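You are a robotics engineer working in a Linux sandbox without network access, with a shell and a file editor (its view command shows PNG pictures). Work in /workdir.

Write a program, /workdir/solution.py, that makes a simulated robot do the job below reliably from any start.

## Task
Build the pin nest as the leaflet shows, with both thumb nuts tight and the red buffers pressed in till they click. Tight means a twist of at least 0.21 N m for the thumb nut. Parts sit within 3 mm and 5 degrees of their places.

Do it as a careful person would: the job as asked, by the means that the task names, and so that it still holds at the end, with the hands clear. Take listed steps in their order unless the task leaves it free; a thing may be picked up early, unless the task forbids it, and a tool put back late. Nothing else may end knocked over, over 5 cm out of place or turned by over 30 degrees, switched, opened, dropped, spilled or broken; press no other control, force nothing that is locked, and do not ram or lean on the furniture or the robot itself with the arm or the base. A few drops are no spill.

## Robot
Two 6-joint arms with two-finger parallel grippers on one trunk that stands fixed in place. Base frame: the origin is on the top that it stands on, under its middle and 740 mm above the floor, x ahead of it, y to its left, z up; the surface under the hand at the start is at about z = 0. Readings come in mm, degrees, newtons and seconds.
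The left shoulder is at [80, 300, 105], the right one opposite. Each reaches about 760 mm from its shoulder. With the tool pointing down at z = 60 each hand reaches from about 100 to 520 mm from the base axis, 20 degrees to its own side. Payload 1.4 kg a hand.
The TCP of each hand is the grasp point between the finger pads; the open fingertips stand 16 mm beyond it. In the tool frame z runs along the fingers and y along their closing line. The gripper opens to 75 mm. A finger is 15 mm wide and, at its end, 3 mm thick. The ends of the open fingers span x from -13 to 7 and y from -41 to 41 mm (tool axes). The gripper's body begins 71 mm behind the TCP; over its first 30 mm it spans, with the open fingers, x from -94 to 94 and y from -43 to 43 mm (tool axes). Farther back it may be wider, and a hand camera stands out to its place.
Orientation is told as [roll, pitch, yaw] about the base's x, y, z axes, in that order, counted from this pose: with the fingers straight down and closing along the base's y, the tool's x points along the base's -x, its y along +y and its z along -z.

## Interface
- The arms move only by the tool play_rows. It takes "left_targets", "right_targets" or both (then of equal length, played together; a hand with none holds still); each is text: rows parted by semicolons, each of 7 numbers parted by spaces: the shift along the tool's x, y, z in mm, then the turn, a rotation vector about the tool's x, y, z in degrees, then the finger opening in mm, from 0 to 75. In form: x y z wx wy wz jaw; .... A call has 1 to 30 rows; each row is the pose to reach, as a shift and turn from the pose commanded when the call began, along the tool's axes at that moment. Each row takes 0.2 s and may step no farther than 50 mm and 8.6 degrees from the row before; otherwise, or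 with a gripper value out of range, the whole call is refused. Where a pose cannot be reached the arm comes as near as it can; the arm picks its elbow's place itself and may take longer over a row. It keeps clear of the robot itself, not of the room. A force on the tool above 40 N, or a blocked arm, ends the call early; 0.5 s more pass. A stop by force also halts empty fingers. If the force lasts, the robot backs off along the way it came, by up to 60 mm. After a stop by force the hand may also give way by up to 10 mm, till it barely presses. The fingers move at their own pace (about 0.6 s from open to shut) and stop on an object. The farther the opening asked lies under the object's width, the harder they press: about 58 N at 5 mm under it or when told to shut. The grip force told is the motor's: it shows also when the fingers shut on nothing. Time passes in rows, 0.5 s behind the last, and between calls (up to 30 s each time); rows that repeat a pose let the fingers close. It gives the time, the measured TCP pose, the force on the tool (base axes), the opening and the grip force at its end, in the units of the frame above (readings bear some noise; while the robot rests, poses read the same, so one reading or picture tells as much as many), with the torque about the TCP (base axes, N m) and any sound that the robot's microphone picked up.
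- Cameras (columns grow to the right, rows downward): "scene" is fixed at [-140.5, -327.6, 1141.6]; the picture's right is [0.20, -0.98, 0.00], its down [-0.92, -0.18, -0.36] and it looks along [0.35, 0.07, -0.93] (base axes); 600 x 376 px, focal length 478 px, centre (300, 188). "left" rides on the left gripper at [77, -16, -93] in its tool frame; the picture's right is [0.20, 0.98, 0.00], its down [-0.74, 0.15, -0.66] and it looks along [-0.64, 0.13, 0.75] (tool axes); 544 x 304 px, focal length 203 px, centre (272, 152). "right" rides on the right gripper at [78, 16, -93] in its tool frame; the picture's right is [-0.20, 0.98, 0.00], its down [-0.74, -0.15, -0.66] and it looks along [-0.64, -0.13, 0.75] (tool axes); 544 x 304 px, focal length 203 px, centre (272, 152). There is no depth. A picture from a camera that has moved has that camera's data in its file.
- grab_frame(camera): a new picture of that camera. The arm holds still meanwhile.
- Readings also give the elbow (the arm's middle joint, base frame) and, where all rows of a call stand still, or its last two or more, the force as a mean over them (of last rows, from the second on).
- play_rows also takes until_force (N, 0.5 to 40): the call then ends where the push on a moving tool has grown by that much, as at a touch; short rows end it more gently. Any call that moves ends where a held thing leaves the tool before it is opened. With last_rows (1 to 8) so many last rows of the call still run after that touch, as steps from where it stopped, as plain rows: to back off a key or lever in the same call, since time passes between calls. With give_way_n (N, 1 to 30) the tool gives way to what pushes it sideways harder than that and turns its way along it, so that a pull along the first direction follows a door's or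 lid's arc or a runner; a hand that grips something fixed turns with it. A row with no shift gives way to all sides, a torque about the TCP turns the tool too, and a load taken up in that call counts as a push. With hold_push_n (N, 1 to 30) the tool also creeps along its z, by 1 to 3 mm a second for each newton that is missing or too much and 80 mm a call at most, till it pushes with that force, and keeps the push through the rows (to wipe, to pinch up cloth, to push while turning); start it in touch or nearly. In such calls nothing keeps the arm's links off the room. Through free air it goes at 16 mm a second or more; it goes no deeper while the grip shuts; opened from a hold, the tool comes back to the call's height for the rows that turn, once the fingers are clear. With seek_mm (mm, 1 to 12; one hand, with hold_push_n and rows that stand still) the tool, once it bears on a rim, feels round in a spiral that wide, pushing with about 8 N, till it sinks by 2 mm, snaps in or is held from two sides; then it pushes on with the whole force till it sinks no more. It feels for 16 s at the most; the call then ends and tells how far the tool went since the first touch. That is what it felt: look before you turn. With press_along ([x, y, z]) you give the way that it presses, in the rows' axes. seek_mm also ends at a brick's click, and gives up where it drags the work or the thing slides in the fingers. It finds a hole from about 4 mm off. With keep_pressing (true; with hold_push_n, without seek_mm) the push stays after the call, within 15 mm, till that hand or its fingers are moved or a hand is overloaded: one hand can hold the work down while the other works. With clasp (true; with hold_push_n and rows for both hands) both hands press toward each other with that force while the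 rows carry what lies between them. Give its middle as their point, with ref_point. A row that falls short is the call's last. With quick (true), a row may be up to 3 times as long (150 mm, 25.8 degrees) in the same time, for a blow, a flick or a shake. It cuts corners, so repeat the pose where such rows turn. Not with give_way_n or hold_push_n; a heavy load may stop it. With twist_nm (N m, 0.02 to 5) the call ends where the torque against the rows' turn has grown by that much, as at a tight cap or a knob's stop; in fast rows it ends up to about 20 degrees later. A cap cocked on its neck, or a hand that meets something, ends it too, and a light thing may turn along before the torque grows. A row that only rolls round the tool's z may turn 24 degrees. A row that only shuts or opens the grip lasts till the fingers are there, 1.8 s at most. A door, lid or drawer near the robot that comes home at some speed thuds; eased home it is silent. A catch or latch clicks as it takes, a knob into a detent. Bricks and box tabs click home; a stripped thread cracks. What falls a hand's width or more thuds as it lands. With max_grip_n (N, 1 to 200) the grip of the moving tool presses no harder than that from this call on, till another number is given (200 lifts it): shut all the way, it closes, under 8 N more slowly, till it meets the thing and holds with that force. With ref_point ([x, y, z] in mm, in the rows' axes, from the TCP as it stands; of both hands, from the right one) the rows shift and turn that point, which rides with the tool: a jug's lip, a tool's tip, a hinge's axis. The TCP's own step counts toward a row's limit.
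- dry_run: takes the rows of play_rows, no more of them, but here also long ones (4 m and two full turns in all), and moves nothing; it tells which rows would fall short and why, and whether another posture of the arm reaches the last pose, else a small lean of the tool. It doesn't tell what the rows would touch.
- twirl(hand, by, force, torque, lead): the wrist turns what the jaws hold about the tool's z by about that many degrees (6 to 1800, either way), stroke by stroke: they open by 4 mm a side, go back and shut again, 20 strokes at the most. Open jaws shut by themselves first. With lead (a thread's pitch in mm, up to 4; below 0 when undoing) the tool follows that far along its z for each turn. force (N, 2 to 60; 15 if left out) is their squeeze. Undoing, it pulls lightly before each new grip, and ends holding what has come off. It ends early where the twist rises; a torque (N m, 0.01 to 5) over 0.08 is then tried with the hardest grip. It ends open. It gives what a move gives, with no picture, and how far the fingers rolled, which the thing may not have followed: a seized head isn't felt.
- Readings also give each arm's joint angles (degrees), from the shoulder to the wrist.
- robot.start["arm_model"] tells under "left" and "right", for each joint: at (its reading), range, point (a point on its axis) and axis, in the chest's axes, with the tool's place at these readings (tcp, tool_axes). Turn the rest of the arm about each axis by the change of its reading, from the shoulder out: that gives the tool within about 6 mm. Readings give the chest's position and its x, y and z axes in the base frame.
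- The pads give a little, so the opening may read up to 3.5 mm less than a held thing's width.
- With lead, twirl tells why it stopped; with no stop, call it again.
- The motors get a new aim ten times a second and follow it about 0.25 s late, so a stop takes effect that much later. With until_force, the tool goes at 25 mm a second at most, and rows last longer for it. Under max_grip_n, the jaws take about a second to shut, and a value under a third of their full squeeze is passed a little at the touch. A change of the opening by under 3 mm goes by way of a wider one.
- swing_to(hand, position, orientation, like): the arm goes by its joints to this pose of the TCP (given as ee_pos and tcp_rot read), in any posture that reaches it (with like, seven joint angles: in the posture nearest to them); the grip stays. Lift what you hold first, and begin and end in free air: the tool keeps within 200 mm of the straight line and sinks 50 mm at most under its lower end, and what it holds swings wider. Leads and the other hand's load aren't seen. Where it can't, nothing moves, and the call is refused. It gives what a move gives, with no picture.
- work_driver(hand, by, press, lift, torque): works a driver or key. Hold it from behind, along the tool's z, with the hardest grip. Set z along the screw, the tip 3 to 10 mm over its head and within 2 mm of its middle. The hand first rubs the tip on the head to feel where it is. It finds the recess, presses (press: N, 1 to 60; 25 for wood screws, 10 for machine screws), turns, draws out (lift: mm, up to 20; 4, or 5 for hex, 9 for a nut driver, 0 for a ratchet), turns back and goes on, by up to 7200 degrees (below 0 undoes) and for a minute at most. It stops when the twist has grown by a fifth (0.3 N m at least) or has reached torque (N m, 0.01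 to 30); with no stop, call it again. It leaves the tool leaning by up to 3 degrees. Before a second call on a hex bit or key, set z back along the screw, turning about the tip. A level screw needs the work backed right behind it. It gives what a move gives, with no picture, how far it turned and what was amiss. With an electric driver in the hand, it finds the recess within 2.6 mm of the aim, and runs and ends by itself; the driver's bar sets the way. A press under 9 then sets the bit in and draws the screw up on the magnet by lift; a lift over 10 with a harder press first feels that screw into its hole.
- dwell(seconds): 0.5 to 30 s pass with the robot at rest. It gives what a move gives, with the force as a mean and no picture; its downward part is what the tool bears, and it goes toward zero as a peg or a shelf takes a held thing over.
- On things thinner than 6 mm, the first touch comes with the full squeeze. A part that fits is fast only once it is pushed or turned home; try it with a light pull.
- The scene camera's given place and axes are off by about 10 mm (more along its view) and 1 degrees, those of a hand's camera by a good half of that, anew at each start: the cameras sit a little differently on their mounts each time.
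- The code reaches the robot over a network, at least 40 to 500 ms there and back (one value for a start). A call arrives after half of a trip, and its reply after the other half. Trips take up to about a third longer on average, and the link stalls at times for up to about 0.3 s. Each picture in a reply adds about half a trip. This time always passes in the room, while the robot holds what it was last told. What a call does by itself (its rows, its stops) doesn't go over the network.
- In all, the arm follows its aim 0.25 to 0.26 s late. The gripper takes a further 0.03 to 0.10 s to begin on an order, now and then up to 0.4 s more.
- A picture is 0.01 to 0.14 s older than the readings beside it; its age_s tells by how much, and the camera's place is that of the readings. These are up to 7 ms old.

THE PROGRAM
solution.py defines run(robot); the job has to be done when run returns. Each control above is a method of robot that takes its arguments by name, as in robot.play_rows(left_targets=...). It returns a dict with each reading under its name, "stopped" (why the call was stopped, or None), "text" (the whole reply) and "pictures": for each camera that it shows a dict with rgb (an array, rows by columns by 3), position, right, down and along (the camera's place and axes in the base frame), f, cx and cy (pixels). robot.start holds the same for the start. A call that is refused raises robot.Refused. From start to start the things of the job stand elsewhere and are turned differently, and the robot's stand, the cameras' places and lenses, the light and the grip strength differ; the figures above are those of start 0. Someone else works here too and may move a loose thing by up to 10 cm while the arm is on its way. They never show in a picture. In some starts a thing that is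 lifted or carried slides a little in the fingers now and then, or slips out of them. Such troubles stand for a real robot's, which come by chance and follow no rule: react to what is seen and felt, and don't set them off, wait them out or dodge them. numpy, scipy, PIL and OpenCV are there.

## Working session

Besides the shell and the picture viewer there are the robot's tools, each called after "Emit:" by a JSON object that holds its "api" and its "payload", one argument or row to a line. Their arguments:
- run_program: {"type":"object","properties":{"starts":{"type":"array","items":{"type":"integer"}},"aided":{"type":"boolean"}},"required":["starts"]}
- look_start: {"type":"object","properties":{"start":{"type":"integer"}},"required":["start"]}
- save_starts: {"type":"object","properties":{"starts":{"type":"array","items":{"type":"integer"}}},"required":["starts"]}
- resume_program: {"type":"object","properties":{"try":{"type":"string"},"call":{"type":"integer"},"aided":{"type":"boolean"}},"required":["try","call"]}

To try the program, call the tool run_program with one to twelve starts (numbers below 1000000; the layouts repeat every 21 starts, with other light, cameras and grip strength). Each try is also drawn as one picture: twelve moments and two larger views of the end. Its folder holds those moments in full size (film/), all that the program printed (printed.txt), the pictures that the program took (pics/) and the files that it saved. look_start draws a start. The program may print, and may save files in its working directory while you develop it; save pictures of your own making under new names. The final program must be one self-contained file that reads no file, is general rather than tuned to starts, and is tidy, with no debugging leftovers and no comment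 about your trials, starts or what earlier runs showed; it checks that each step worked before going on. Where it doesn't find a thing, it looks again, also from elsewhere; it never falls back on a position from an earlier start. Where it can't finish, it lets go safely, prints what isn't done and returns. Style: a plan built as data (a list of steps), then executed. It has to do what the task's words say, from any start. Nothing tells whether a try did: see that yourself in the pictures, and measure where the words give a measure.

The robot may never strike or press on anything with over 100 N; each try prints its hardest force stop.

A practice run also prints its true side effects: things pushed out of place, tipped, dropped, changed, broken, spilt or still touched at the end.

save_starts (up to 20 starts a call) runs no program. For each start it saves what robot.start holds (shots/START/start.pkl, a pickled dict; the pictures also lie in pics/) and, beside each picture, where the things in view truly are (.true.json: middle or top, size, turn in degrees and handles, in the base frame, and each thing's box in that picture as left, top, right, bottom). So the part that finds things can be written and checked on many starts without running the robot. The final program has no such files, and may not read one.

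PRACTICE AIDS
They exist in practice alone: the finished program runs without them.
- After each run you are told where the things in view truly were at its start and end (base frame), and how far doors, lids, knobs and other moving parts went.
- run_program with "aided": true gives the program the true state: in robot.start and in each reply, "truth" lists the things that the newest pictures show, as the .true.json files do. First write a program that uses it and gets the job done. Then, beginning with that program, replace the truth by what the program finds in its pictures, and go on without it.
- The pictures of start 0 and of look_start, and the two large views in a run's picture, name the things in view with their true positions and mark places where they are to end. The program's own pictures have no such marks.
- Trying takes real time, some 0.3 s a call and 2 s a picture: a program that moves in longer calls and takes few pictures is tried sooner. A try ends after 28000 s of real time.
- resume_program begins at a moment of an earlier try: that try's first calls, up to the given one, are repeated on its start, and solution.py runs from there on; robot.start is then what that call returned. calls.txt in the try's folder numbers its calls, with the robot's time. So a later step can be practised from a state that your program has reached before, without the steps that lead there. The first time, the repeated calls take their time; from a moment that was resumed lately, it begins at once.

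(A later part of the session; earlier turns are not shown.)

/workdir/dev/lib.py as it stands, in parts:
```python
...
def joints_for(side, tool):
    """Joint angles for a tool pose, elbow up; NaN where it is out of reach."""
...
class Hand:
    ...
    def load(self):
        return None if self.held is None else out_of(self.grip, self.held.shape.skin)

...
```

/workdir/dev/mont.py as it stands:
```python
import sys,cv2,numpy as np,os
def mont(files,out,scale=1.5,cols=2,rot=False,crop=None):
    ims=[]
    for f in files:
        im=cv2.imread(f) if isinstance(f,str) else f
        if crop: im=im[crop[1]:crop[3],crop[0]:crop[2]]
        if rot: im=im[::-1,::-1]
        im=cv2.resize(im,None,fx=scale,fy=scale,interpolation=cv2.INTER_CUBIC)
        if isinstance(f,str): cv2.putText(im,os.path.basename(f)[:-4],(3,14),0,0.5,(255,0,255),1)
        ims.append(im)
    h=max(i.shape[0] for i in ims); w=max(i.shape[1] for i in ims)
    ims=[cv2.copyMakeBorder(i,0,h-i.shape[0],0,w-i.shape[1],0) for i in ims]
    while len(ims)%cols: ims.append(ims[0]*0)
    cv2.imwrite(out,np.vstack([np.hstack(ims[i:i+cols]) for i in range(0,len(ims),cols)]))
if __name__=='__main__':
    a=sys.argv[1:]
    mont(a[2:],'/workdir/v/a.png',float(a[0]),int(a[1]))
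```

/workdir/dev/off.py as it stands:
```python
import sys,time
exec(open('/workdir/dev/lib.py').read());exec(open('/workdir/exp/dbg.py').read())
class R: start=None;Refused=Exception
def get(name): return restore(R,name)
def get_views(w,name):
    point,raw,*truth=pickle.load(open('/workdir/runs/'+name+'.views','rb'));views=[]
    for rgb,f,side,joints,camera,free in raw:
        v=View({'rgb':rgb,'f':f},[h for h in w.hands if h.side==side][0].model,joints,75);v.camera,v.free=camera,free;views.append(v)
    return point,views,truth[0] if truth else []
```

Emit:
{"api": "run_program", "payload": {
  "starts": [96,94,98,99]
}}

```text
start 96: the program ran to its end; ended at 411 s after 218 calls; force stops 0; side effects: none; picture: runs/037_start96/film.png
truly, at the start (base frame, mm): brass datum pin middle [28.0, 145.0, 35.0], turned 77.0 degrees; steel nest pin middle [151.0, 191.0, 35.0], turned 134.0 degrees; steel nest pin middle [70.0, 379.0, 56.0], turned -84.0 degrees; steel nest pin middle [317.0, 469.0, 17.0], turned 6.0 degrees; steel nest pin middle [154.0, 287.0, 35.0], turned -159.0 degrees; steel nest pin middle [401.0, 193.0, 35.0], turned 6.0 degrees; steel nest pin middle [387.0, 90.0, 35.0], turned -86.0 degrees; keeper plate middle [351.0, -225.0, 20.0], turned -82.0 degrees; spacer sleeve middle [139.0, 60.0, 6.0], turned -97.0 degrees; spacer sleeve middle [123.0, -84.0, 6.0], turned 96.0 degrees; thumb nut middle [126.0, -195.0, 8.0], turned 10.0 degrees; push-in buffer middle [176.0, -100.0, 15.0], turned 110.0 degrees; pin holder middle [302.0, 326.0, 9.0], turned -82.0 degrees; plate rest middle [351.0, -225.0, 8.0], turned -82.0 degrees; buffer holder middle [195.0, -285.0, 8.0], turned -90.0 degrees; red light module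 middle [300.0, 520.0, 15.0], turned -89.0 degrees
truly, at the end (base frame, mm): brass datum pin middle [133.0, -2.0, 35.0], turned 177.0 degrees; steel nest pin middle [151.0, 191.0, 35.0], turned 134.0 degrees; steel nest pin middle [49.0, 390.0, 56.0], turned -84.0 degrees; steel nest pin middle [317.0, 469.0, 17.0], turned 6.0 degrees; steel nest pin middle [154.0, 287.0, 35.0], turned -159.0 degrees; steel nest pin middle [401.0, 193.0, 35.0], turned 6.0 degrees; steel nest pin middle [387.0, 90.0, 35.0], turned -86.0 degrees; keeper plate middle [351.0, -225.0, 20.0], turned -82.0 degrees; spacer sleeve middle [139.0, 60.0, 6.0], turned -97.0 degrees; spacer sleeve middle [123.0, -84.0, 6.0], turned 96.0 degrees; thumb nut middle [376.0, -57.0, 8.0], turned -89.0 degrees; push-in buffer middle [195.0, -155.0, 15.0], turned -12.0 degrees; push-in buffer middle [176.0, -100.0, 15.0], turned 110.0 degrees; pin holder middle [302.0, 326.0, 9.0], turned -82.0 degrees; red light module middle [300.0, 520.0, 15.0], turned -89.0 degrees; white light module middle [250.0, 517.0, 15.0], turned -88.0 degrees
 hole upset t 334.3 call 176 real 405
   searched [132.52  -0.62  50.89] 1 missing {}

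== brass pin in the middle hole  t 341.1 call 181 real 410
   chose 138.55612794805313 left [131.82  -0.25  37.18] lean 0.46975869290311734 tilt -1.4502156828294643e-15 spin -0.3750900370794859
   #16 part score 0.80 seen 1.00 moved [ 0.03 -0.05  0.19  0.01 -0.22 -0.  ]
   settle [ 2.18 -0.08 -4.58] [-0.45  1.12 -0.3   0.02 -0.14 -0.13]
   settle [ 0.04  0.08 -4.71] [-0.04  1.06 -0.18  0.02 -0.09 -0.11]
   settle [-0.23  2.19 -5.9 ] [-0.04  1.    0.23  0.02 -0.09 -0.11]
   #17 part score 0.81 seen 1.00 moved [-0.29  0.68 -0.26  0.04  0.03 -0.01]
   trim [-0.24  0.34] [-1.28  0.08 -1.38  0.18]
   trim [ 0.34 -0.48] [-1.28  0.08 -1.38  0.18]
   off by [ 0.75 -1.12  5.24]
brass pin in the middle hole: the hand does not get to the brass pin

== brass pin in the middle hole upset t 361.3 call 194 real 428
   check brass pin [131.45   0.35  37.1 ] 2 0.76 [-0.14 -0.65  1.08]
   check sleeve [137.34  61.52   7.28] 2 0.85 [0.04 0.4  0.8 ]
   check sleeve [122.55 -83.5    7.21] 2 0.82 [-0.22  0.66 -0.12]
   check buffer [ 195.58 -153.94   14.64] 2 0.79 [ 0.5   0.14 -0.52]
   check buffer [175.91 -99.    14.87] 2 0.79 [ 0.15 -0.05 -0.3 ]
   searched [132.21  -0.8   50.84] 2 missing {}

== brass pin in the middle hole  t 374.5 call 202 real 442
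   chose 164.3063880907767 left [131.45   0.35  37.1 ] lean 0.27429150126389346 tilt 1.960632199963216e-15 spin 0.03189706209604742
   #18 part score 0.78 seen 1.00 moved [ 0.18 -0.29  0.59  0.22  0.08 -0.  ]
   settle [-1.76 -0.18 -5.25] [ 0.1   1.14 -0.02 -0.09 -0.42  0.2 ]
   settle [-1.01  0.23 -5.16] [-0.06  1.09  0.01 -0.07 -0.42  0.2 ]
   settle [-0.93  0.02 -4.96] [-0.06  1.09 -0.03 -0.07 -0.42  0.2 ]
   #19 part score 0.78 seen 1.00 moved [ 0.04  0.49 -0.3   0.17  0.03  0.  ]
   trim [-0.43 -0.43] [-1.28  0.08 -1.38  0.18]
   trim [-0.16 -0.06] [-1.28  0.08 -1.38  0.18]
   off by [ 0.46 -0.93  5.04]
brass pin in the middle hole: the hand does not get to the brass pin
LEFT ['brass pin in the middle hole', 'steel pin 1 in its hole', 'steel pin 2 in its hole', 'steel pin 3 in its hole', 'steel pin 4 in its hole', 'steel pin 5 in its hole', 'steel pin 6 in its hole', 'sleeve 1 on its stud', 'sleeve 2 on its stud', 'keeper over the pins', 'thumb nut 1 on its stud', 'thumb nut 1 tight', 'thumb nut 2 on its stud', 'thumb nut 2 tight', 'buffer 1 in its hole', 'buffer 1 clicked home', 'buffer 2 in its hole', 'buffer 2 clicked home'] real 475

start 94: the program ran to its end; ended at 822 s after 414 calls; force stops 0; side effects: none; picture: runs/037_start94/film.png
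truly, at the start (base frame, mm): brass datum pin middle [503.0, 114.0, 16.0], turned -83.0 degrees; steel nest pin middle [158.0, 50.0, 35.0], turned 78.0 degrees; steel nest pin middle [209.0, 201.0, 35.0], turned 110.0 degrees; steel nest pin middle [426.0, 12.0, 35.0], turned -156.0 degrees; steel nest pin middle [189.0, -33.0, 35.0], turned -56.0 degrees; steel nest pin middle [421.0, 288.0, 35.0], turned -126.0 degrees; steel nest pin middle [107.0, -32.0, 35.0], turned 99.0 degrees; keeper plate middle [378.0, -369.0, 20.0], turned -94.0 degrees; spacer sleeve middle [282.0, -311.0, 6.0], turned 73.0 degrees; thumb nut middle [276.0, -252.0, 8.0], turned -135.0 degrees; push-in buffer middle [537.0, -407.0, 15.0], turned 90.0 degrees; thumb nut middle [160.0, -472.0, 8.0], turned -131.0 degrees; push-in buffer middle [189.0, -286.0, 15.0], turned 74.0 degrees; red light module middle [350.0, 365.0, 15.0], turned -90.0 degrees; plate rest middle [378.0, -369.0, 8.0], turned -94.0 degrees; white light module middle [300.0, 365.0, 15.0], turned -90.0 degrees
truly, at the end (base frame, mm): brass datum pin middle [344.0, 330.0, 23.0], turned 147.0 degrees; steel nest pin middle [158.0, 50.0, 35.0], turned 78.0 degrees; steel nest pin middle [209.0, 201.0, 35.0], turned 110.0 degrees; steel nest pin middle [426.0, 12.0, 35.0], turned -156.0 degrees; steel nest pin middle [189.0, -33.0, 35.0], turned -56.0 degrees; steel nest pin middle [421.0, 288.0, 35.0], turned -126.0 degrees; steel nest pin middle [107.0, -32.0, 35.0], turned 99.0 degrees; keeper plate middle [378.0, -369.0, 20.0], turned -94.0 degrees; spacer sleeve middle [282.0, -311.0, 6.0], turned 73.0 degrees; thumb nut middle [276.0, -252.0, 8.0], turned -135.0 degrees; push-in buffer middle [537.0,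 -407.0, 15.0], turned 90.0 degrees; thumb nut middle [160.0, -472.0, 8.0], turned -131.0 degrees; push-in buffer middle [189.0, -286.0, 15.0], turned 74.0 degrees; white light module middle [300.0, 366.0, 15.0], turned -89.0 degrees; red light module middle [250.0, 366.0, 15.0], turned -89.0 degrees; module holder middle [300.0, 392.0, 5.0], turned -88.0 degrees
0.16  0.96]
   check nut [ 156.21 -473.48    7.81] 3 0.80 [ 0.58 -0.93 -0.76]
   check buffer [ 531.54 -405.03   14.1 ] 4 0.81 [ 1.84 -0.54 -2.38]
   check buffer [ 183.69 -286.65   14.48] 7 0.83 [ 0.34  0.08 -0.28]
   swept; missing {'brass pin': 1}

== brass pin in the middle hole  t 671.9 call 350 real 670
brass pin in the middle hole: no brass pin is in sight and in reach

== brass pin in the middle hole upset t 671.9 call 350 real 670
   check steel pin [413.41 289.18  35.19] 2 0.68 [ 0.08 -0.68 -0.98]
   searched [331.08 313.78  58.93] 3 missing {'brass pin': 1}
   check steel pin [182.32 -33.85  36.2 ] 2 0.64 [-1.12 -1.31 -1.27]
   check steel pin [151.02  49.89  36.25] 3 0.72 [-0.5   0.22 -1.14]
   check steel pin [201.63 201.43  35.6 ] 5 0.64 [-1.07  1.08  0.44]
   check steel pin [413.41 289.18  35.19] 7 0.72 [-0.03 -0.47 -1.48]
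   check steel pin [419.45  12.63  35.15] 2 0.62 [-0.65 -0.11  0.19]
   swept; missing {'brass pin': 1}
   check keeper [ 373.34 -369.04   19.94] 6 0.94 [-0.44 -0.17 -0.18]
   check steel pin [182.32 -33.85  36.2 ] 6 0.70 [-0.13  0.47 -0.38]
   check steel pin [151.02  49.89  36.25] 5 0.75 [-0.05  0.39 -0.86]
   check steel pin [100.16 -33.53  36.68] 3 0.38 [-0.51  0.41  1.33]
   check steel pin [201.63 201.43  35.6 ] 5 0.64 [-1.07  1.08  0.44]
   check steel pin [413.41 289.18  35.19] 7 0.72 [-0.03 -0.47 -1.48]
   check steel pin [419.45  12.63  35.15] 4 0.68 [ 0.45 -0.67 -0.62]
   check sleeve [  71.89 -173.61    7.66] 5 0.89 [-1.84 -0.   -1.65]
   check sleeve [ 276.83 -311.7     6.83] 5 0.85 [-0.35  0.79  0.15]
   check nut [ 270.26 -252.23    8.17] 6 0.86 [-0.37 -0.17  0.15]
   check nut [ 156.21 -473.48    7.81] 4 0.83 [-0.2  -0.76  1.54]
   check buffer [ 531.54 -405.03   14.1 ] 4 0.83 [-0.5  -0.5  -0.24]
   check buffer [ 183.69 -286.65   14.48] 6 0.84 [-0.13  0.11 -0.4 ]
   swept; missing {'brass pin': 1, 'steel pin': 1}

== brass pin in the middle hole  t 793.3 call 412 real 811
brass pin in the middle hole: no brass pin is in sight and in reach
LEFT ['brass pin in the middle hole', 'steel pin 1 in its hole', 'steel pin 2 in its hole', 'steel pin 3 in its hole', 'steel pin 4 in its hole', 'steel pin 5 in its hole', 'steel pin 6 in its hole', 'sleeve 1 on its stud', 'sleeve 2 on its stud', 'keeper over the pins', 'thumb nut 1 on its stud', 'thumb nut 1 tight', 'thumb nut 2 on its stud', 'thumb nut 2 tight', 'buffer 1 in its hole', 'buffer 1 clicked home', 'buffer 2 in its hole', 'buffer 2 clicked home'] real 827

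start 98: the program ran to its end; ended at 1128 s after 509 calls; force stops 0; side effects: none; picture: runs/037_start98/film.png
truly, at the start (base frame, mm): brass datum pin middle [439.0, -243.0, 35.0], turned -176.0 degrees; steel nest pin middle [163.0, -194.0, 35.0], turned -58.0 degrees; steel nest pin middle [507.0, 13.0, 35.0], turned 164.0 degrees; steel nest pin middle [242.0, 98.0, 35.0], turned 45.0 degrees; steel nest pin middle [148.0, -369.0, 35.0], turned -71.0 degrees; steel nest pin middle [443.0, -42.0, 16.0], turned 85.0 degrees; steel nest pin middle [117.0, -31.0, 35.0], turned 78.0 degrees; keeper plate middle [404.0, -607.0, 20.0], turned -95.0 degrees; spacer sleeve middle [197.0, -756.0, 6.0], turned -144.0 degrees; spacer sleeve middle [144.0, -608.0, 6.0], turned 134.0 degrees; thumb nut middle [231.0, -470.0, 8.0], turned 76.0 degrees; push-in buffer middle [279.0, -522.0, 15.0], turned 110.0 degrees; thumb nut middle [88.0, -570.0, 8.0], turned 68.0 degrees; window cover middle [385.0, 330.0, 8.0], turned -90.0 degrees; buffer holder middle [245.0, -635.0, 8.0], turned -90.0 degrees; white light module middle [350.0, 215.0, 15.0], turned -90.0 degrees
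truly, at the end (base frame, mm): brass datum pin middle [310.0, -300.0, 41.0], turned -4.0 degrees; steel nest pin middle [346.0, -279.0, 41.0], turned -43.0 degrees; steel nest pin middle [310.0, -342.0, 41.0], turned 88.0 degrees; steel nest pin middle [346.0, -321.0, 41.0], turned -59.0 degrees; steel nest pin middle [274.0, -321.0, 41.0], turned -161.0 degrees; steel nest pin middle [274.0, -279.0, 41.0], turned -124.0 degrees; steel nest pin middle [310.0, -259.0, 41.0], turned -58.0 degrees; keeper plate middle [310.0, -300.0, 34.0], turned -90.0 degrees; thumb nut middle [310.0, -395.0, 45.0], turned -172.0 degrees; push-in buffer middle [263.0, -394.0, 23.0], turned 126.0 degrees; thumb nut middle [310.0, -205.0, 46.0], turned -83.0 degrees; push-in buffer middle [263.0, -206.0, 23.0], turned 12.0 degrees; ring light housing middle [240.0, 330.0, 14.0], turned -90.0 degrees; nest base middle [310.0, -300.0, 24.0], turned -90.0 degrees; window cover middle [385.0, 330.0, 8.0], turned -90.0 degrees; red light module middle [300.0, 215.0, 15.0], turned -90.0 degrees
  3.75] [ 0.26 -4.9 ]
   trim [-0.59  0.5 ] [-0.49  0.62 -0.82  0.68]
   trim [-0.17  0.22] [-0.57  0.59 -0.77  0.82]
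   trim [-0.09 -0.1 ] [-0.63  0.56 -0.8   0.73]
   HEARD snap call 480
   landed [-2.04  2.34 -9.86]
   #178 held score 0.75 seen 0.45 moved [-0.15 -1.32 -0.17 -2.64 -0.02  0.18]
   #179 base score 0.96 seen 0.13 moved [-1.45  0.72 -0.02  0.09  0.13  0.14]
   foot from entry [-0.74  0.22 -9.73] [ 2.69 -3.51]

== buffer 1 clicked home  t 1075.1 call 481 real 1679
   #180 base score 0.92 seen 0.18 moved [ 0.66 -0.43 -0.12  0.04 -0.05 -0.  ]
   #181 seated score 0.85 seen 0.93 moved [-0.13 -0.19 -0.17 -0.17 -0.91 -0.  ]

== buffer 2 in its hole  t 1079.2 call 484 real 1686
   chose 21.167018109571472 right [ 111.16 -499.47   15.9 ] lean 0.08873019088089819 tilt -2.3992333677216847e-17 spin -0.06601459968073346
   #182 part score 0.78 seen 1.00 moved [ 1.84  0.89 -0.3   0.04 -0.06  0.  ]
   settle [0.1  0.85 0.6 ] [-0.05 -0.39  0.2   0.07 -0.09  0.21]
   #183 part score 0.65 seen 1.00 moved [-1.09 -0.06 -0.26 -0.05  0.06 -0.01]
   trim [-0.29  0.25] [-0.63  0.56 -0.8   0.73]
   trim [-0.12 -0.14] [-0.64  0.56 -0.83  0.66]
   off by [ 0.42  0.92 -0.75]
   width 16.5 50.4
   #184 held score 0.63 seen 0.46 moved [-0.56 -0.2  -0.02  0.88 -0.93 -0.04]
   grip [-1.6   0.31 31.63] 0.24068819992143278
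   #185 held score 0.67 seen 0.45 moved [ 0.5  -0.22  0.06 -0.05 -2.18  0.02]
   #186 base score 0.82 seen 0.39 moved [-0.19 -1.85  1.11 -0.03 -0.1  -0.24]
   foot from entry [ 1.6   4.17 67.36] [-2.51 -0.87]
   settle [-0.44 -1.75  0.61] [-0.3  -0.27  0.14  0.1  -0.04 -0.68]
   #187 held score 0.66 seen 0.45 moved [-0.07 -0.23  0.26 -0.24  0.46 -0.02]
   #188 base score 0.71 seen 0.34 moved [ 0.68  0.09 -0.26 -0.03  0.22 -0.05]
   foot from entry [-0.39  1.33  5.  ] [0.42 0.33]
   trim [-0.36  0.39] [-0.77  0.51 -0.73  0.7 ]
   trim [ 0.4  -0.03] [-0.52  0.61 -0.74  0.68]
   trim [ 0.15 -0.03] [-0.47  0.73 -0.74  0.68]
   landed [-2.04 -0.52 -9.71]
   #189 held score 0.68 seen 0.45 moved [ 0.2   0.16  0.06 -0.05 -0.73  0.04]
   #190 base score 0.78 seen 0.29 moved [-0.81 -0.46  0.56 -0.12  0.13  0.05]
   foot from entry [-1.05  0.12 -9.78] [2.58 1.79]

== buffer 2 clicked home  t 1114.2 call 501 real 1732
   HEARD snap call 502
   lowered [ 0.68  1.03 -2.71] [3.4, 3.3, 12.0]  snap
   #191 base score 0.81 seen 0.35 moved [ 0.13  1.08 -1.37  0.06  0.41 -0.4 ]
   #192 seated score 0.88 seen 0.93 moved [-0.37 -0.02 -1.71 -0.12 -0.54  0.  ]
LEFT [] real 1752

start 99: the program ran to its end; ended at 399 s after 228 calls; force stops 0; side effects: none; picture: runs/037_start99/film.png
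truly, at the start (base frame, mm): brass datum pin middle [175.0, 116.0, 35.0], turned 92.0 degrees; steel nest pin middle [452.0, 162.0, 35.0], turned -156.0 degrees; steel nest pin middle [455.0, -26.0, 35.0], turned 4.0 degrees; steel nest pin middle [155.0, 210.0, 16.0], turned -82.0 degrees; steel nest pin middle [156.0, 276.0, 35.0], turned -48.0 degrees; steel nest pin middle [166.0, 57.0, 35.0], turned -24.0 degrees; keeper plate middle [377.0, -346.0, 20.0], turned -91.0 degrees; spacer sleeve middle [253.0, -251.0, 6.0], turned -18.0 degrees; spacer sleeve middle [439.0, -168.0, 6.0], turned -112.0 degrees; thumb nut middle [493.0, -370.0, 8.0], turned -68.0 degrees; push-in buffer middle [206.0, -158.0, 15.0], turned 108.0 degrees; thumb nut middle [124.0, -64.0, 8.0], turned 30.0 degrees; push-in buffer middle [129.0, -481.0, 15.0], turned -169.0 degrees; plate rest middle [377.0, -346.0, 8.0], turned -91.0 degrees; red light module middle [350.0, 365.0, 15.0], turned -90.0 degrees; white light module middle [300.0, 365.0, 15.0], turned -90.0 degrees
truly, at the end (base frame, mm): brass datum pin middle [310.0, -100.0, 41.0], turned 61.0 degrees; steel nest pin middle [310.0, -141.0, 41.0], turned -142.0 degrees; steel nest pin middle [346.0, -79.0, 41.0], turned -79.0 degrees; steel nest pin middle [346.0, -121.0, 41.0], turned -12.0 degrees; steel nest pin middle [145.0, 189.0, 16.0], turned -83.0 degrees; steel nest pin middle [156.0, 276.0, 35.0], turned -48.0 degrees; steel nest pin middle [310.0, -58.0, 41.0], turned -39.0 degrees; keeper plate middle [377.0, -346.0, 20.0], turned -91.0 degrees; spacer sleeve middle [253.0, -251.0, 6.0], turned -18.0 degrees; spacer sleeve middle [439.0, -168.0, 6.0], turned -112.0 degrees; thumb nut middle [493.0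, -370.0, 8.0], turned -68.0 degrees; push-in buffer middle [206.0, -158.0, 15.0], turned 108.0 degrees; thumb nut middle [124.0, -64.0, 8.0], turned 30.0 degrees; push-in buffer middle [129.0, -481.0, 15.0], turned -169.0 degrees; white light module middle [300.0, 365.0, 15.0], turned -90.0 degrees; red light module middle [250.0, 365.0, 15.0], turned -90.0 degrees
.61 seen 0.72 moved [ 3.15 -0.34  0.47 -0.05  0.35  1.28]
   settle [-1.29 -1.63 -1.36] [ 0.    0.24 -0.07  0.49 -0.26 -0.23]
   #59 part score 0.60 seen 1.00 moved [-3.44 -0.59  0.12 -0.25  2.31  0.65]
   trim [ 0.66 -1.35] [-1.23  0.8  -0.82  0.72]
   trim [-0.17 -0.23] [-1.2   0.88 -0.96  0.67]
   off by [0.98 1.63 1.11]
   width 33.0 60.2
steel pin 5 in its hole: the fingers missed the steel pin

== steel pin 5 in its hole upset t 344.3 call 201 real 421
   check steel pin [156.68 273.95  34.56] 2 0.66 [0.06 2.37 1.63]
   check steel pin [154.15 208.72  19.41] 2 0.65 [ 0.31  1.26 -1.18]
   searched [144.73 203.48  30.6 ] 2 missing {}

== steel pin 5 in its hole  t 356.3 call 209 real 433
   chose 179.01733175799006 right [154.15 208.72  19.41] lean 97.950584552502 tilt -112.0 spin 23.08028591085592
   #60 part score 0.66 seen 0.80 moved [-0.69  0.74  0.51  0.07 -0.58 -0.43]
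   settle [-1.34  2.21  3.33] [ 0.34 -0.31 -0.24 -0.07  0.43  0.45]
   settle [-0.92 -0.53  0.32] [ 0.2  -0.31  0.34 -0.13  0.42 -0.18]
   #61 part score 0.60 seen 1.00 moved [ 1.14  0.33  0.05 -0.12  1.19  0.39]
   trim [-0.13  0.13] [-0.55  1.28 -1.08  0.86]
   off by [-0.77 -1.09  0.13]
   width 26.6 59.9
   #62 held score 0.56 seen 0.54 moved [-0.17  0.43 -2.01 -0.33  2.05  0.5 ]
   grip [-50.99  -0.08  -3.71] -109.79912330782503
steel pin 5 in its hole: there is no room to put the steel pin down

== steel pin 5 in its hole upset t 369.8 call 217 real 449
steel pin 5 in its hole: there is no room to put the steel pin down

== steel pin 5 in its hole upset t 373.1 call 218 real 454
steel pin 5 in its hole: there is no room to put the steel pin down

== steel pin 5 in its hole upset t 374.9 call 219 real 456
steel pin 5 in its hole: there is no room to put the steel pin down

== steel pin 5 in its hole upset t 376.6 call 220 real 459
steel pin 5 in its hole: there is no room to put the steel pin down

== steel pin 5 in its hole upset t 378.2 call 221 real 461
steel pin 5 in its hole: there is no room to put the steel pin down

== steel pin 5 in its hole upset t 379.8 call 222 real 463
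steel pin 5 in its hole: there is no room to put the steel pin down
LEFT ['steel pin 5 in its hole', 'steel pin 6 in its hole', 'sleeve 1 on its stud', 'sleeve 2 on its stud', 'keeper over the pins', 'thumb nut 1 on its stud', 'thumb nut 1 tight', 'thumb nut 2 on its stud', 'thumb nut 2 tight', 'buffer 1 in its hole', 'buffer 1 clicked home', 'buffer 2 in its hole', 'buffer 2 clicked home'] real 480
```

```bash
cd /workdir; sed -n '2,/t 334.3/p' runs/037_start96/printed.txt | grep -v -E "^   (trim|check)|^$|^base" | sed -E 's/([0-9]\.[0-9])[0-9]{3,}(e-[0-9]+)?/\1/g' | cut -c1-130 | head -64; grep -v "grab" runs/037_start96/calls.txt | sed -n '28,36p' | cut -c1-200
```

```text
== brass pin in the middle hole  t 94.8 call 52 real 170
   chose 14.3 left [ 26.1  146.27  36.82] lean 0.2 tilt 1.1 spin -0.1
   #1 part score 0.82 seen 1.00 moved [ 2.35 -0.04  0.68  0.12  0.03  0.  ]
   settle [ 0.61 -1.85  1.89] [ 0.01 -0.41 -0.2   0.07  0.35 -0.5 ]
   #2 part score 0.78 seen 1.00 moved [-1.05  0.56  0.4  -0.17 -0.04 -0.02]
   off by [0.67 0.28 1.91]
   width 26.8 60.1
   #3 held score 0.76 seen 0.64 moved [-0.54 -0.66  0.04 -0.08  0.32  0.  ]
   grip [-2.34  0.82 45.33] -1.4
brass pin in the middle hole: the left hand finds no clear way
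== brass pin in the middle hole upset t 145.1 call 65 real 214
   relay 0 29.3 [129.04   0.74  45.38]
   #4 held score 0.78 seen 0.63 moved [-0.49  0.44  0.6  -0.01 -0.02  0.  ]
   settle [-1.37 -0.1  -5.72] [ 0.18  1.11  0.   -0.19 -0.08  0.32]
   settle [-2.06  0.54 -5.72] [ 0.18  1.02  0.16 -0.19 -0.29  0.14]
   settle [-1.87 -0.22 -3.75] [ 0.18  0.94 -0.22  0.12 -0.29  0.14]
   #5 part score 0.79 seen 1.00 moved [-0.3  -1.83  1.43 -0.21  0.34 -0.  ]
brass pin in the middle hole: the left hand finds no clear way
== brass pin in the middle hole upset t 175.6 call 77 real 253
   searched [129.36   2.51 108.33] 2 missing {}
== brass pin in the middle hole  t 188.0 call 85 real 265
   chose 13.6 left [131.47  -1.66  36.43] lean 0.3 tilt -1.8 spin -0.2
   #6 part score 0.77 seen 1.00 moved [-0.13  1.05  0.37  0.16  0.08 -0.  ]
   settle [-1.15 -0.44 -5.37] [-0.04  0.85  0.17 -0.44 -0.57 -0.34]
   settle [-1.63  0.62 -4.79] [-0.04  0.84  0.08 -0.11 -0.55  0.23]
   settle [-0.92  1.15 -4.84] [-0.02  0.82  0.16 -0.11 -0.22  0.33]
   #7 part score 0.78 seen 1.00 moved [-0.33  1.33 -0.15  0.08  0.03 -0.01]
   off by [ 0.81 -0.57  4.79]
brass pin in the middle hole: the hand does not get to the brass pin
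== brass pin in the middle hole upset t 208.0 call 98 real 284
   searched [131.94  -0.    49.94] 2 missing {}
== brass pin in the middle hole  t 219.1 call 106 real 296
   chose 39.4 left [131.08   0.57  36.65] lean 0.4 tilt -2.0 spin 0.2
   #8 part score 0.76 seen 1.00 moved [ 0.03 -1.38  0.36 -0.03  0.01 -0.  ]
   settle [-0.52  2.68 -6.47] [ 0.14  0.85  0.45 -0.06  0.36  0.47]
   settle [-2.33  2.39 -5.92] [ 0.14  0.79  0.5  -0.06 -0.24  0.33]
   settle [-1.6   0.27 -3.81] [ 0.14  0.77  0.03 -0.06 -0.24 -0.1 ]
   #9 part score 0.81 seen 1.00 moved [ 1.04  0.54  0.31  0.03 -0.04 -0.  ]
   off by [ 0.54 -0.52  4.64]
brass pin in the middle hole: the hand does not get to the brass pin
== brass pin in the middle hole upset t 241.0 call 119 real 319
   searched [132.74  -0.81  50.46] 1 missing {}
== brass pin in the middle hole  t 252.5 call 124 real 330
   chose 65.1 left [132.13  -0.28  37.31] lean 0.4 tilt -9.7 spin -0.4
   #10 part score 0.77 seen 1.00 moved [-0.7  -0.3  -0.33 -0.09  0.04 -0.  ]
   settle [-0.2  -0.77 -4.12] [-0.2   1.11 -0.43  0.09 -0.43  0.18]
   settle [-1.5  -0.59 -4.03] [ 0.04  1.02 -0.33  0.09 -0.42  0.18]
   settle [-1.38  0.55 -4.39] [ 0.04  0.93 -0.11  0.09 -0.33  0.18]
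   #11 part score 0.78 seen 1.00 moved [-0.41  0.29  0.01  0.02 -0.08 -0.01]
   off by [ 0.92 -0.07  4.79]
brass pin in the middle hole: the hand does not get to the brass pin
== brass pin in the middle hole upset t 272.1 call 137 real 349
   searched [131.97  -0.34  50.28] 2 missing {}
== brass pin in the middle hole  t 285.7 call 145 real 362
   chose 88.6 left [131.    -0.25  36.99] lean 0.3 tilt -5.1 spin -0.3
   #12 part score 0.76 seen 1.00 moved [ 0.43  0.06  0.45  0.01 -0.02  0.  ]
   settle [-0.95  0.43 -5.34] [-0.11  1.19 -0.17  0.1  -0.59 -0.36]
   settle [-1.78  0.36 -5.41] [ 0.01  1.19 -0.15  0.1  -0.53  0.12]
   settle [-1.91  1.05 -5.5 ] [ 0.01  1.13 -0.04  0.13 -0.53  0.12]
   #13 part score 0.77 seen 1.00 moved [-0.16 -0.11 -0.26 -0.03  0.04 -0.  ]
   off by [ 1.01 -1.11  4.74]
brass pin in the middle hole: the hand does not get to the brass pin
== brass pin in the middle hole upset t 307.1 call 158 real 380
   searched [132.33  -1.38  50.43] 2 missing {}
52 94.8 s play_rows
53 131.6 s play_rows
54 132.7 s play_rows
56 135.3 s play_rows
58 137.1 s play_rows
59 138.4 s play_rows
60 140.2 s play_rows
61 141.2 s play_rows
62 142.6 s play_rows
```

```bash
cd /workdir; ls runs/037_start96/x*; cat > dev/w2.py <<'E'
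exec(open('/workdir/dev/off.py').read())
import glob
for f in sorted(glob.glob('/workdir/runs/037_start96/x*.pkl'))[:4]:
    w=get(f);h=w.hand
    print(f[-9:],'read',h.reading,'cmd-read',joints_for(h.side,h.command)-h.reading,'lags',h.lags[[0,2]].ravel(),h.reply['left_force'])
print(h.reply['text'])
E
python3 dev/w2.py
```

```text
runs/037_start96/x0065.pkl
runs/037_start96/x0077.pkl
runs/037_start96/x0098.pkl
runs/037_start96/x0119.pkl
runs/037_start96/x0137.pkl
runs/037_start96/x0158.pkl
runs/037_start96/x0176.pkl
runs/037_start96/x0194.pkl
runs/037_start96/x0215.pkl
x0065.pkl read [115.21 -14.21 133.53  57.5   90.65 -34.01] cmd-read [-0.5   2.26 -0.1  -1.43 -1.08 -0.54] lags [-0.45 -0.5  -0.85 -1.23 -1.04 -0.85  0.45  1.55  0.85  0.36  0.83  0.85] [1.2, 1.5, 1.0]
x0077.pkl read [75.   15.27 89.43 71.23 89.62 25.82] cmd-read [ 0.45  0.19 -0.5  -0.6  -0.49  0.1 ] lags [-0.32 -0.35 -0.86 -1.2  -1.38 -0.82  0.8   1.55  0.73  0.34  0.69  0.94] [-0.8, 1.2, -3.8]
x0098.pkl read [ 82.49  17.46  99.85  58.12  90.15 -26.94] cmd-read [ 0.24  2.39 -0.27 -0.68 -1.57  0.24] lags [-0.32 -0.35 -0.99 -1.28 -1.38 -0.62  0.8   1.55  0.38  0.12  0.18  1.11] [-0.6, 4.1, 0.0]
x0119.pkl read [ 70.45   8.47 111.39  56.13  90.05  96.36] cmd-read [ 0.41  2.47 -0.08 -0.63 -0.74  0.24] lags [-0.21 -0.35 -0.86 -1.28 -1.38 -0.56  1.05  1.55  0.73  0.11  0.18  1.26] [-2.5, 2.3, 0.6]
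time: 241.0
left_ee_pos: [127.0, -18.9, 56.8]
left_tcp_rot: [-4.0, 0.4, 25.9]
left_force: [-2.5, 2.3, 0.6]
left_mean force: [-2.19, 2.46, 0.37]
left_ft_torque: [-0.05, -0.02, 0.05]
left_gripper_width: 44.7
left_gripper_force: 0.1
left_joint angles: [70.4, 8.5, 0.0, 111.3, 56.1, 90.0, 96.3]
left_elbow: [79.9, 244.1, 366.2]
right_ee_pos: [280.8, -380.8, 198.2]
right_tcp_rot: [0.4, -18.2, -20.9]
right_force: [1.2, -0.3, 0.5]
right_mean force: [1.12, 0.04, 0.52]
right_ft_torque: [-0.04, 0.06, 0.02]
right_gripper_width: 74.9
right_gripper_force: 0.1
right_joint angles: [-20.4, -12.7, 0.0, 98.5, 76.0, 89.7, 0.5]
right_elbow: [24.1, -286.9, 362.9]
left joints allow a turn about the tool's z of: [220.0, -20.0]
chest position: [0.0, -0.1, 104.9]
chest axes: [[1.0, 0.0, 0.0], [0.0, 1.0, 0.0], [0.0, 0.0, 1.0]]
```

```bash
cd /workdir; cat > dev/lg.sh <<'E'
#!/bin/bash
# lg.sh RUN from to width
f=/workdir/runs/$1/log.txt; [ -f $f ] || f=/workdir/runs/$1/printed.txt
sed -n "/$2/,/$3/p" $f | grep -v -E "^   (trim|check|settle)|^$|^base" | sed -E 's/([0-9]\.[0-9])[0-9]{3,}(e-[0-9]+)?/\1/g' | cut -c1-${4:-130}
E
chmod +x dev/lg.sh; dev/lg.sh 037_start94 "^== brass" "call 350" | head -48; ls runs/037_start94/t*.jpg | tr '\n' ' ' | sed 's/runs.037_start94.//g'
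```

```text
== brass pin in the middle hole  t 94.2 call 52 real 143
   chose 64.2 left [496.52 114.65  15.16] lean 99.5 tilt 112.0 spin -1.5
   #1 part score 0.69 seen 1.00 moved [1.4  0.54 0.85 0.11 0.97 0.2 ]
   #2 part score 0.63 seen 1.00 moved [-1.86 -0.79 -4.43  0.03  0.79  0.55]
   off by [-0.97 -4.16 51.38]
brass pin in the middle hole: the hand does not get to the brass pin
== brass pin in the middle hole upset t 142.7 call 65 real 181
   searched [506.48 109.2   66.24] 3 missing {}
== brass pin in the middle hole  t 160.4 call 76 real 196
   chose 91.6 left [495.92 114.86  10.52] lean 101.3 tilt 112.0 spin -1.2
   #3 part score 0.69 seen 1.00 moved [ 3.14 -1.83  3.2  -0.12 -1.13 -0.61]
   #4 part score 0.65 seen 1.00 moved [-3.25  0.44 -2.95  0.08  0.88 -0.22]
   off by [-0.65 -0.96 50.13]
brass pin in the middle hole: the hand does not get to the brass pin
== brass pin in the middle hole upset t 183.8 call 89 real 218
   searched [505.7  111.07  70.22] 3 missing {}
== brass pin in the middle hole  t 201.2 call 100 real 235
   chose 124.1 left [495.78 112.96  10.92] lean 101.0 tilt 124.0 spin 2.0
   #5 part score 0.60 seen 1.00 moved [-0.82 -1.84  4.88 -0.03 -0.34 -1.01]
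   #6 part score 0.75 seen 0.90 moved [ 0.51  1.83 -0.43  0.09  0.43  2.31]
   off by [-5.22  1.04  4.28]
brass pin in the middle hole: the hand does not get to the brass pin
== brass pin in the middle hole upset t 222.1 call 113 real 252
   searched [498.58 113.7   28.42] 2 missing {}
== brass pin in the middle hole  t 234.6 call 121 real 263
   chose 147.2 left [495.53 113.73  15.31] lean 101.1 tilt 112.0 spin -4.6
   #7 part score 0.70 seen 1.00 moved [ 3.4  -1.54 -0.34 -0.08 -0.54 -1.14]
   #8 part score 0.67 seen 0.98 moved [-2.73 -0.53 -3.51 -0.02  0.17  0.13]
   off by [ 1.39 -1.22 55.78]
brass pin in the middle hole: the hand does not get to the brass pin
== brass pin in the middle hole upset t 256.9 call 134 real 282
   searched [509.1  108.75  72.  ] 3 missing {}
== brass pin in the middle hole  t 275.0 call 145 real 296
   chose 183.6 left [496.19 111.04  11.69] lean 100.7 tilt 112.0 spin -11.7
   #9 part score 0.66 seen 1.00 moved [ 0.8  -0.1   3.86 -0.14 -1.18 -0.51]
   #10 part score 0.60 seen 0.97 moved [-1.04  2.02  0.49  0.09  0.44  0.58]
   off by [ 0.1  -0.12 -2.07]
   width 26.6 58.1
   #11 held score 0.66 seen 0.88 moved [-0.66  0.33  0.01 -0.03 -0.41  0.33]
   grip [44.58 -0.01 -5.58] 111.2
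   #12 held score 0.73 seen 0.89 moved [-0.15  0.22  0.41  0.13 -0.06  0.21]
brass pin in the middle hole: stopped in row 1 (left hand): the held thing left the tool; the commanded pose is now the measured o
== brass pin in the middle hole upset t 308.5 call 164 real 326
   searched [328.73 301.81  65.71] 3 missing {'brass pin': 1}
   swept; missing {'brass pin': 1}
   swept; missing {'brass pin': 1}
== brass pin in the middle hole  t 427.3 call 226 real 435
brass pin in the middle hole: no brass pin is in sight and in reach
t001_part.jpg t002_part.jpg t003_part.jpg t004_part.jpg t005_part.jpg t006_part.jpg t007_part.jpg t008_part.jpg t009_part.jpg t010_part.jpg t011_held.jpg t012_held.jpg 
```

```bash
cd /workdir; grep -A8 -m1 "#1 part" runs/037_start94/printed.txt | cut -c1-110; python3 - <<'E'
exec(open('/workdir/dev/off.py').read())
w=get('037_start94/x0065.pkl');h=w.hand;print(h.reading,joints_for(h.side,h.command)-h.reading,h.reply['text'][:420])
w=get('037_start94/x0164.pkl');h=w.hand;print(h.reply['text'][:520])
E
cd runs/037_start94; ls pics | grep -v json | sed -n '58,66p' | tr '\n' ' '; python3 ../../dev/mont.py 0.7 2 t002_part.jpg t010_part.jpg t011_held.jpg t012_held.jpg
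```

```text
   #1 part score 0.69 seen 1.00 moved [1.4  0.54 0.85 0.11 0.97 0.2 ]
   settle [  2.76   6.97 -36.56] [-0.67  4.06  1.   -1.95  0.54 -0.06]
   settle [  2.46   7.31 -37.04] [-0.67  4.06  1.1  -1.95  0.61 -0.06]
   settle [  1.92   7.62 -37.18] [-0.67  3.98  1.28 -1.95  0.65 -0.  ]
   #2 part score 0.63 seen 1.00 moved [-1.86 -0.79 -4.43  0.03  0.79  0.55]
   trim [-0.66  1.92] [-1.28  0.23 -0.33  1.38]
   trim [-0.38  1.76] [-1.28  0.08 -0.18  1.38]
   off by [-0.97 -4.16 51.38]
brass pin in the middle hole: the hand does not get to the brass pin
[23.14 49.95 45.04 69.43 93.3  14.48] [-0.53  7.12  2.02 -3.52  2.76  0.15] time: 142.7
left_ee_pos: [514.6, 104.2, 70.1]
left_tcp_rot: [-0.8, -15.9, -8.1]
left_force: [-16.7, 6.2, 15.0]
left_mean force: [-16.51, 5.57, 14.5]
left_ft_torque: [-1.06, -1.96, -0.13]
left_gripper_width: 44.8
left_gripper_force: 0.1
left_joint angles: [23.2, 49.9, 0.0, 45.2, 69.4, 93.3, 14.5]
left_elbow: [264.0, 213.0, 275.1]
right_ee_pos: [281.9, -381.1, 197.2]
right_tcp_rot: [0.4, -17.9, -20.8]
right_force: [1.2
time: 308.5
left_ee_pos: [339.0, 300.2, 68.0]
left_tcp_rot: [3.0, 0.7, -99.8]
left_force: [0.7, -0.2, -0.9]
left_ft_torque: [-0.03, 0.03, 0.0]
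left_gripper_width: 0.0
left_gripper_force: 4.3
left_joint angles: [9.4, -0.5, 0.0, 118.4, 59.1, 90.7, -90.4]
left_elbow: [78.2, 297.1, 369.0]
right_ee_pos: [282.1, -380.7, 198.1]
right_tcp_rot: [0.6, -18.3, -21.1]
right_force: [0.9, 0.8, -0.3]
right_ft_torque: [0.01, 0.01, -0.01]
right_gripper_width: 75.0
right_gripper_force: 0.1
right_joint angles: [-20.4, -12.6, 0.0, 98.5
219_left.png 221_left.png 223_left.png 226_left.png 228_left.png 230_left.png 232_left.png 234_left.png 238_right.png 
```

View /workdir/v/a.png

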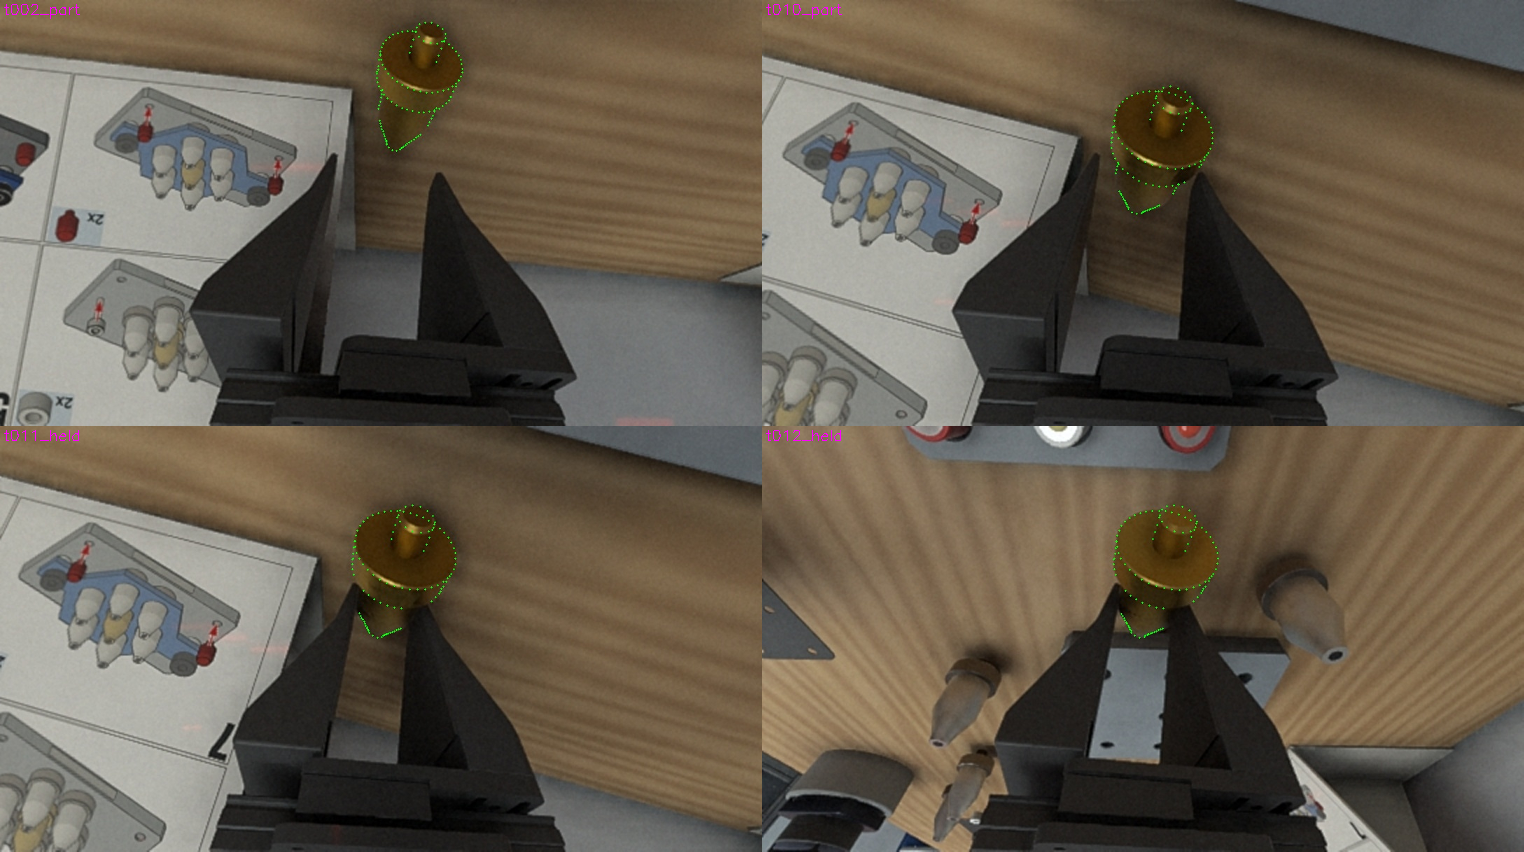

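```bash
cd /workdir; dev/lg.sh 037_start99 "^== steel pin 5" "t 356" | head -40; python3 - <<'E'
import json,glob
for n in (0,10,12,15,8):
    seen={}
    for f in glob.glob('/workdir/shots/%d/pics/*.true.json'%n):
        d=json.load(open(f))
        for t in (d if isinstance(d,list) else d.get('things',[])):
            if 'leaflet' in t['name']: seen[t['name'],str(t['centre'])]={k:v for k,v in t.items() if k!='box'}
    print(n,list(seen.values()))
E
```

```text
== steel pin 5 in its hole  t 284.4 call 169 real 370
   chose 107.0 left [155.84 208.44  16.15] lean 99.3 tilt -124.0 spin 11.7
   #56 part score 0.60 seen 0.74 moved [-1.4   2.54  0.67  0.08 -0.59 -0.15]
   #57 part score 0.55 seen 1.00 moved [ 0.09 -0.85  1.19  0.06 -0.72 -1.  ]
   off by [ 0.74 -0.21 -0.7 ]
   width 34.0 60.3
steel pin 5 in its hole: the fingers missed the steel pin
== steel pin 5 in its hole upset t 301.0 call 178 real 385
   searched [144.57 207.36  24.56] 3 missing {}
== steel pin 5 in its hole  t 318.2 call 189 real 399
   chose 155.8 right [154.6  210.83  17.21] lean 100.6 tilt -124.0 spin 22.9
   #58 part score 0.61 seen 0.72 moved [ 3.15 -0.34  0.47 -0.05  0.35  1.28]
   #59 part score 0.60 seen 1.00 moved [-3.44 -0.59  0.12 -0.25  2.31  0.65]
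   off by [0.98 1.63 1.11]
   width 33.0 60.2
steel pin 5 in its hole: the fingers missed the steel pin
== steel pin 5 in its hole upset t 344.3 call 201 real 421
   searched [144.73 203.48  30.6 ] 2 missing {}
== steel pin 5 in its hole  t 356.3 call 209 real 433
== steel pin 5 in its hole upset t 369.8 call 217 real 449
steel pin 5 in its hole: there is no room to put the steel pin down
== steel pin 5 in its hole upset t 373.1 call 218 real 454
steel pin 5 in its hole: there is no room to put the steel pin down
== steel pin 5 in its hole upset t 374.9 call 219 real 456
steel pin 5 in its hole: there is no room to put the steel pin down
== steel pin 5 in its hole upset t 376.6 call 220 real 459
steel pin 5 in its hole: there is no room to put the steel pin down
== steel pin 5 in its hole upset t 378.2 call 221 real 461
steel pin 5 in its hole: there is no room to put the steel pin down
== steel pin 5 in its hole upset t 379.8 call 222 real 463
steel pin 5 in its hole: there is no room to put the steel pin down
LEFT ['steel pin 5 in its hole', 'steel pin 6 in its hole', 'sleeve 1 on its stud', 'sleeve 2 on its stud', 'keeper over the pins'
0 []
10 []
12 []
15 []
8 [{'name': 'leaflet', 'centre': [591.0, 248.0, 133.0], 'size': [420.0, 193.0, 265.0], 'yaw': -89.0, 'tilt': 0, 'foot_top_z': [0.0, 265.0]}]
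```

```bash
cd /workdir; python3 dev/mont.py 1.3 2 shots/10/pics/000_scene.png shots/0/pics/000_scene.png shots/12/pics/000_scene.png shots/8/pics/000_scene.png
```

```text
(no output)
```

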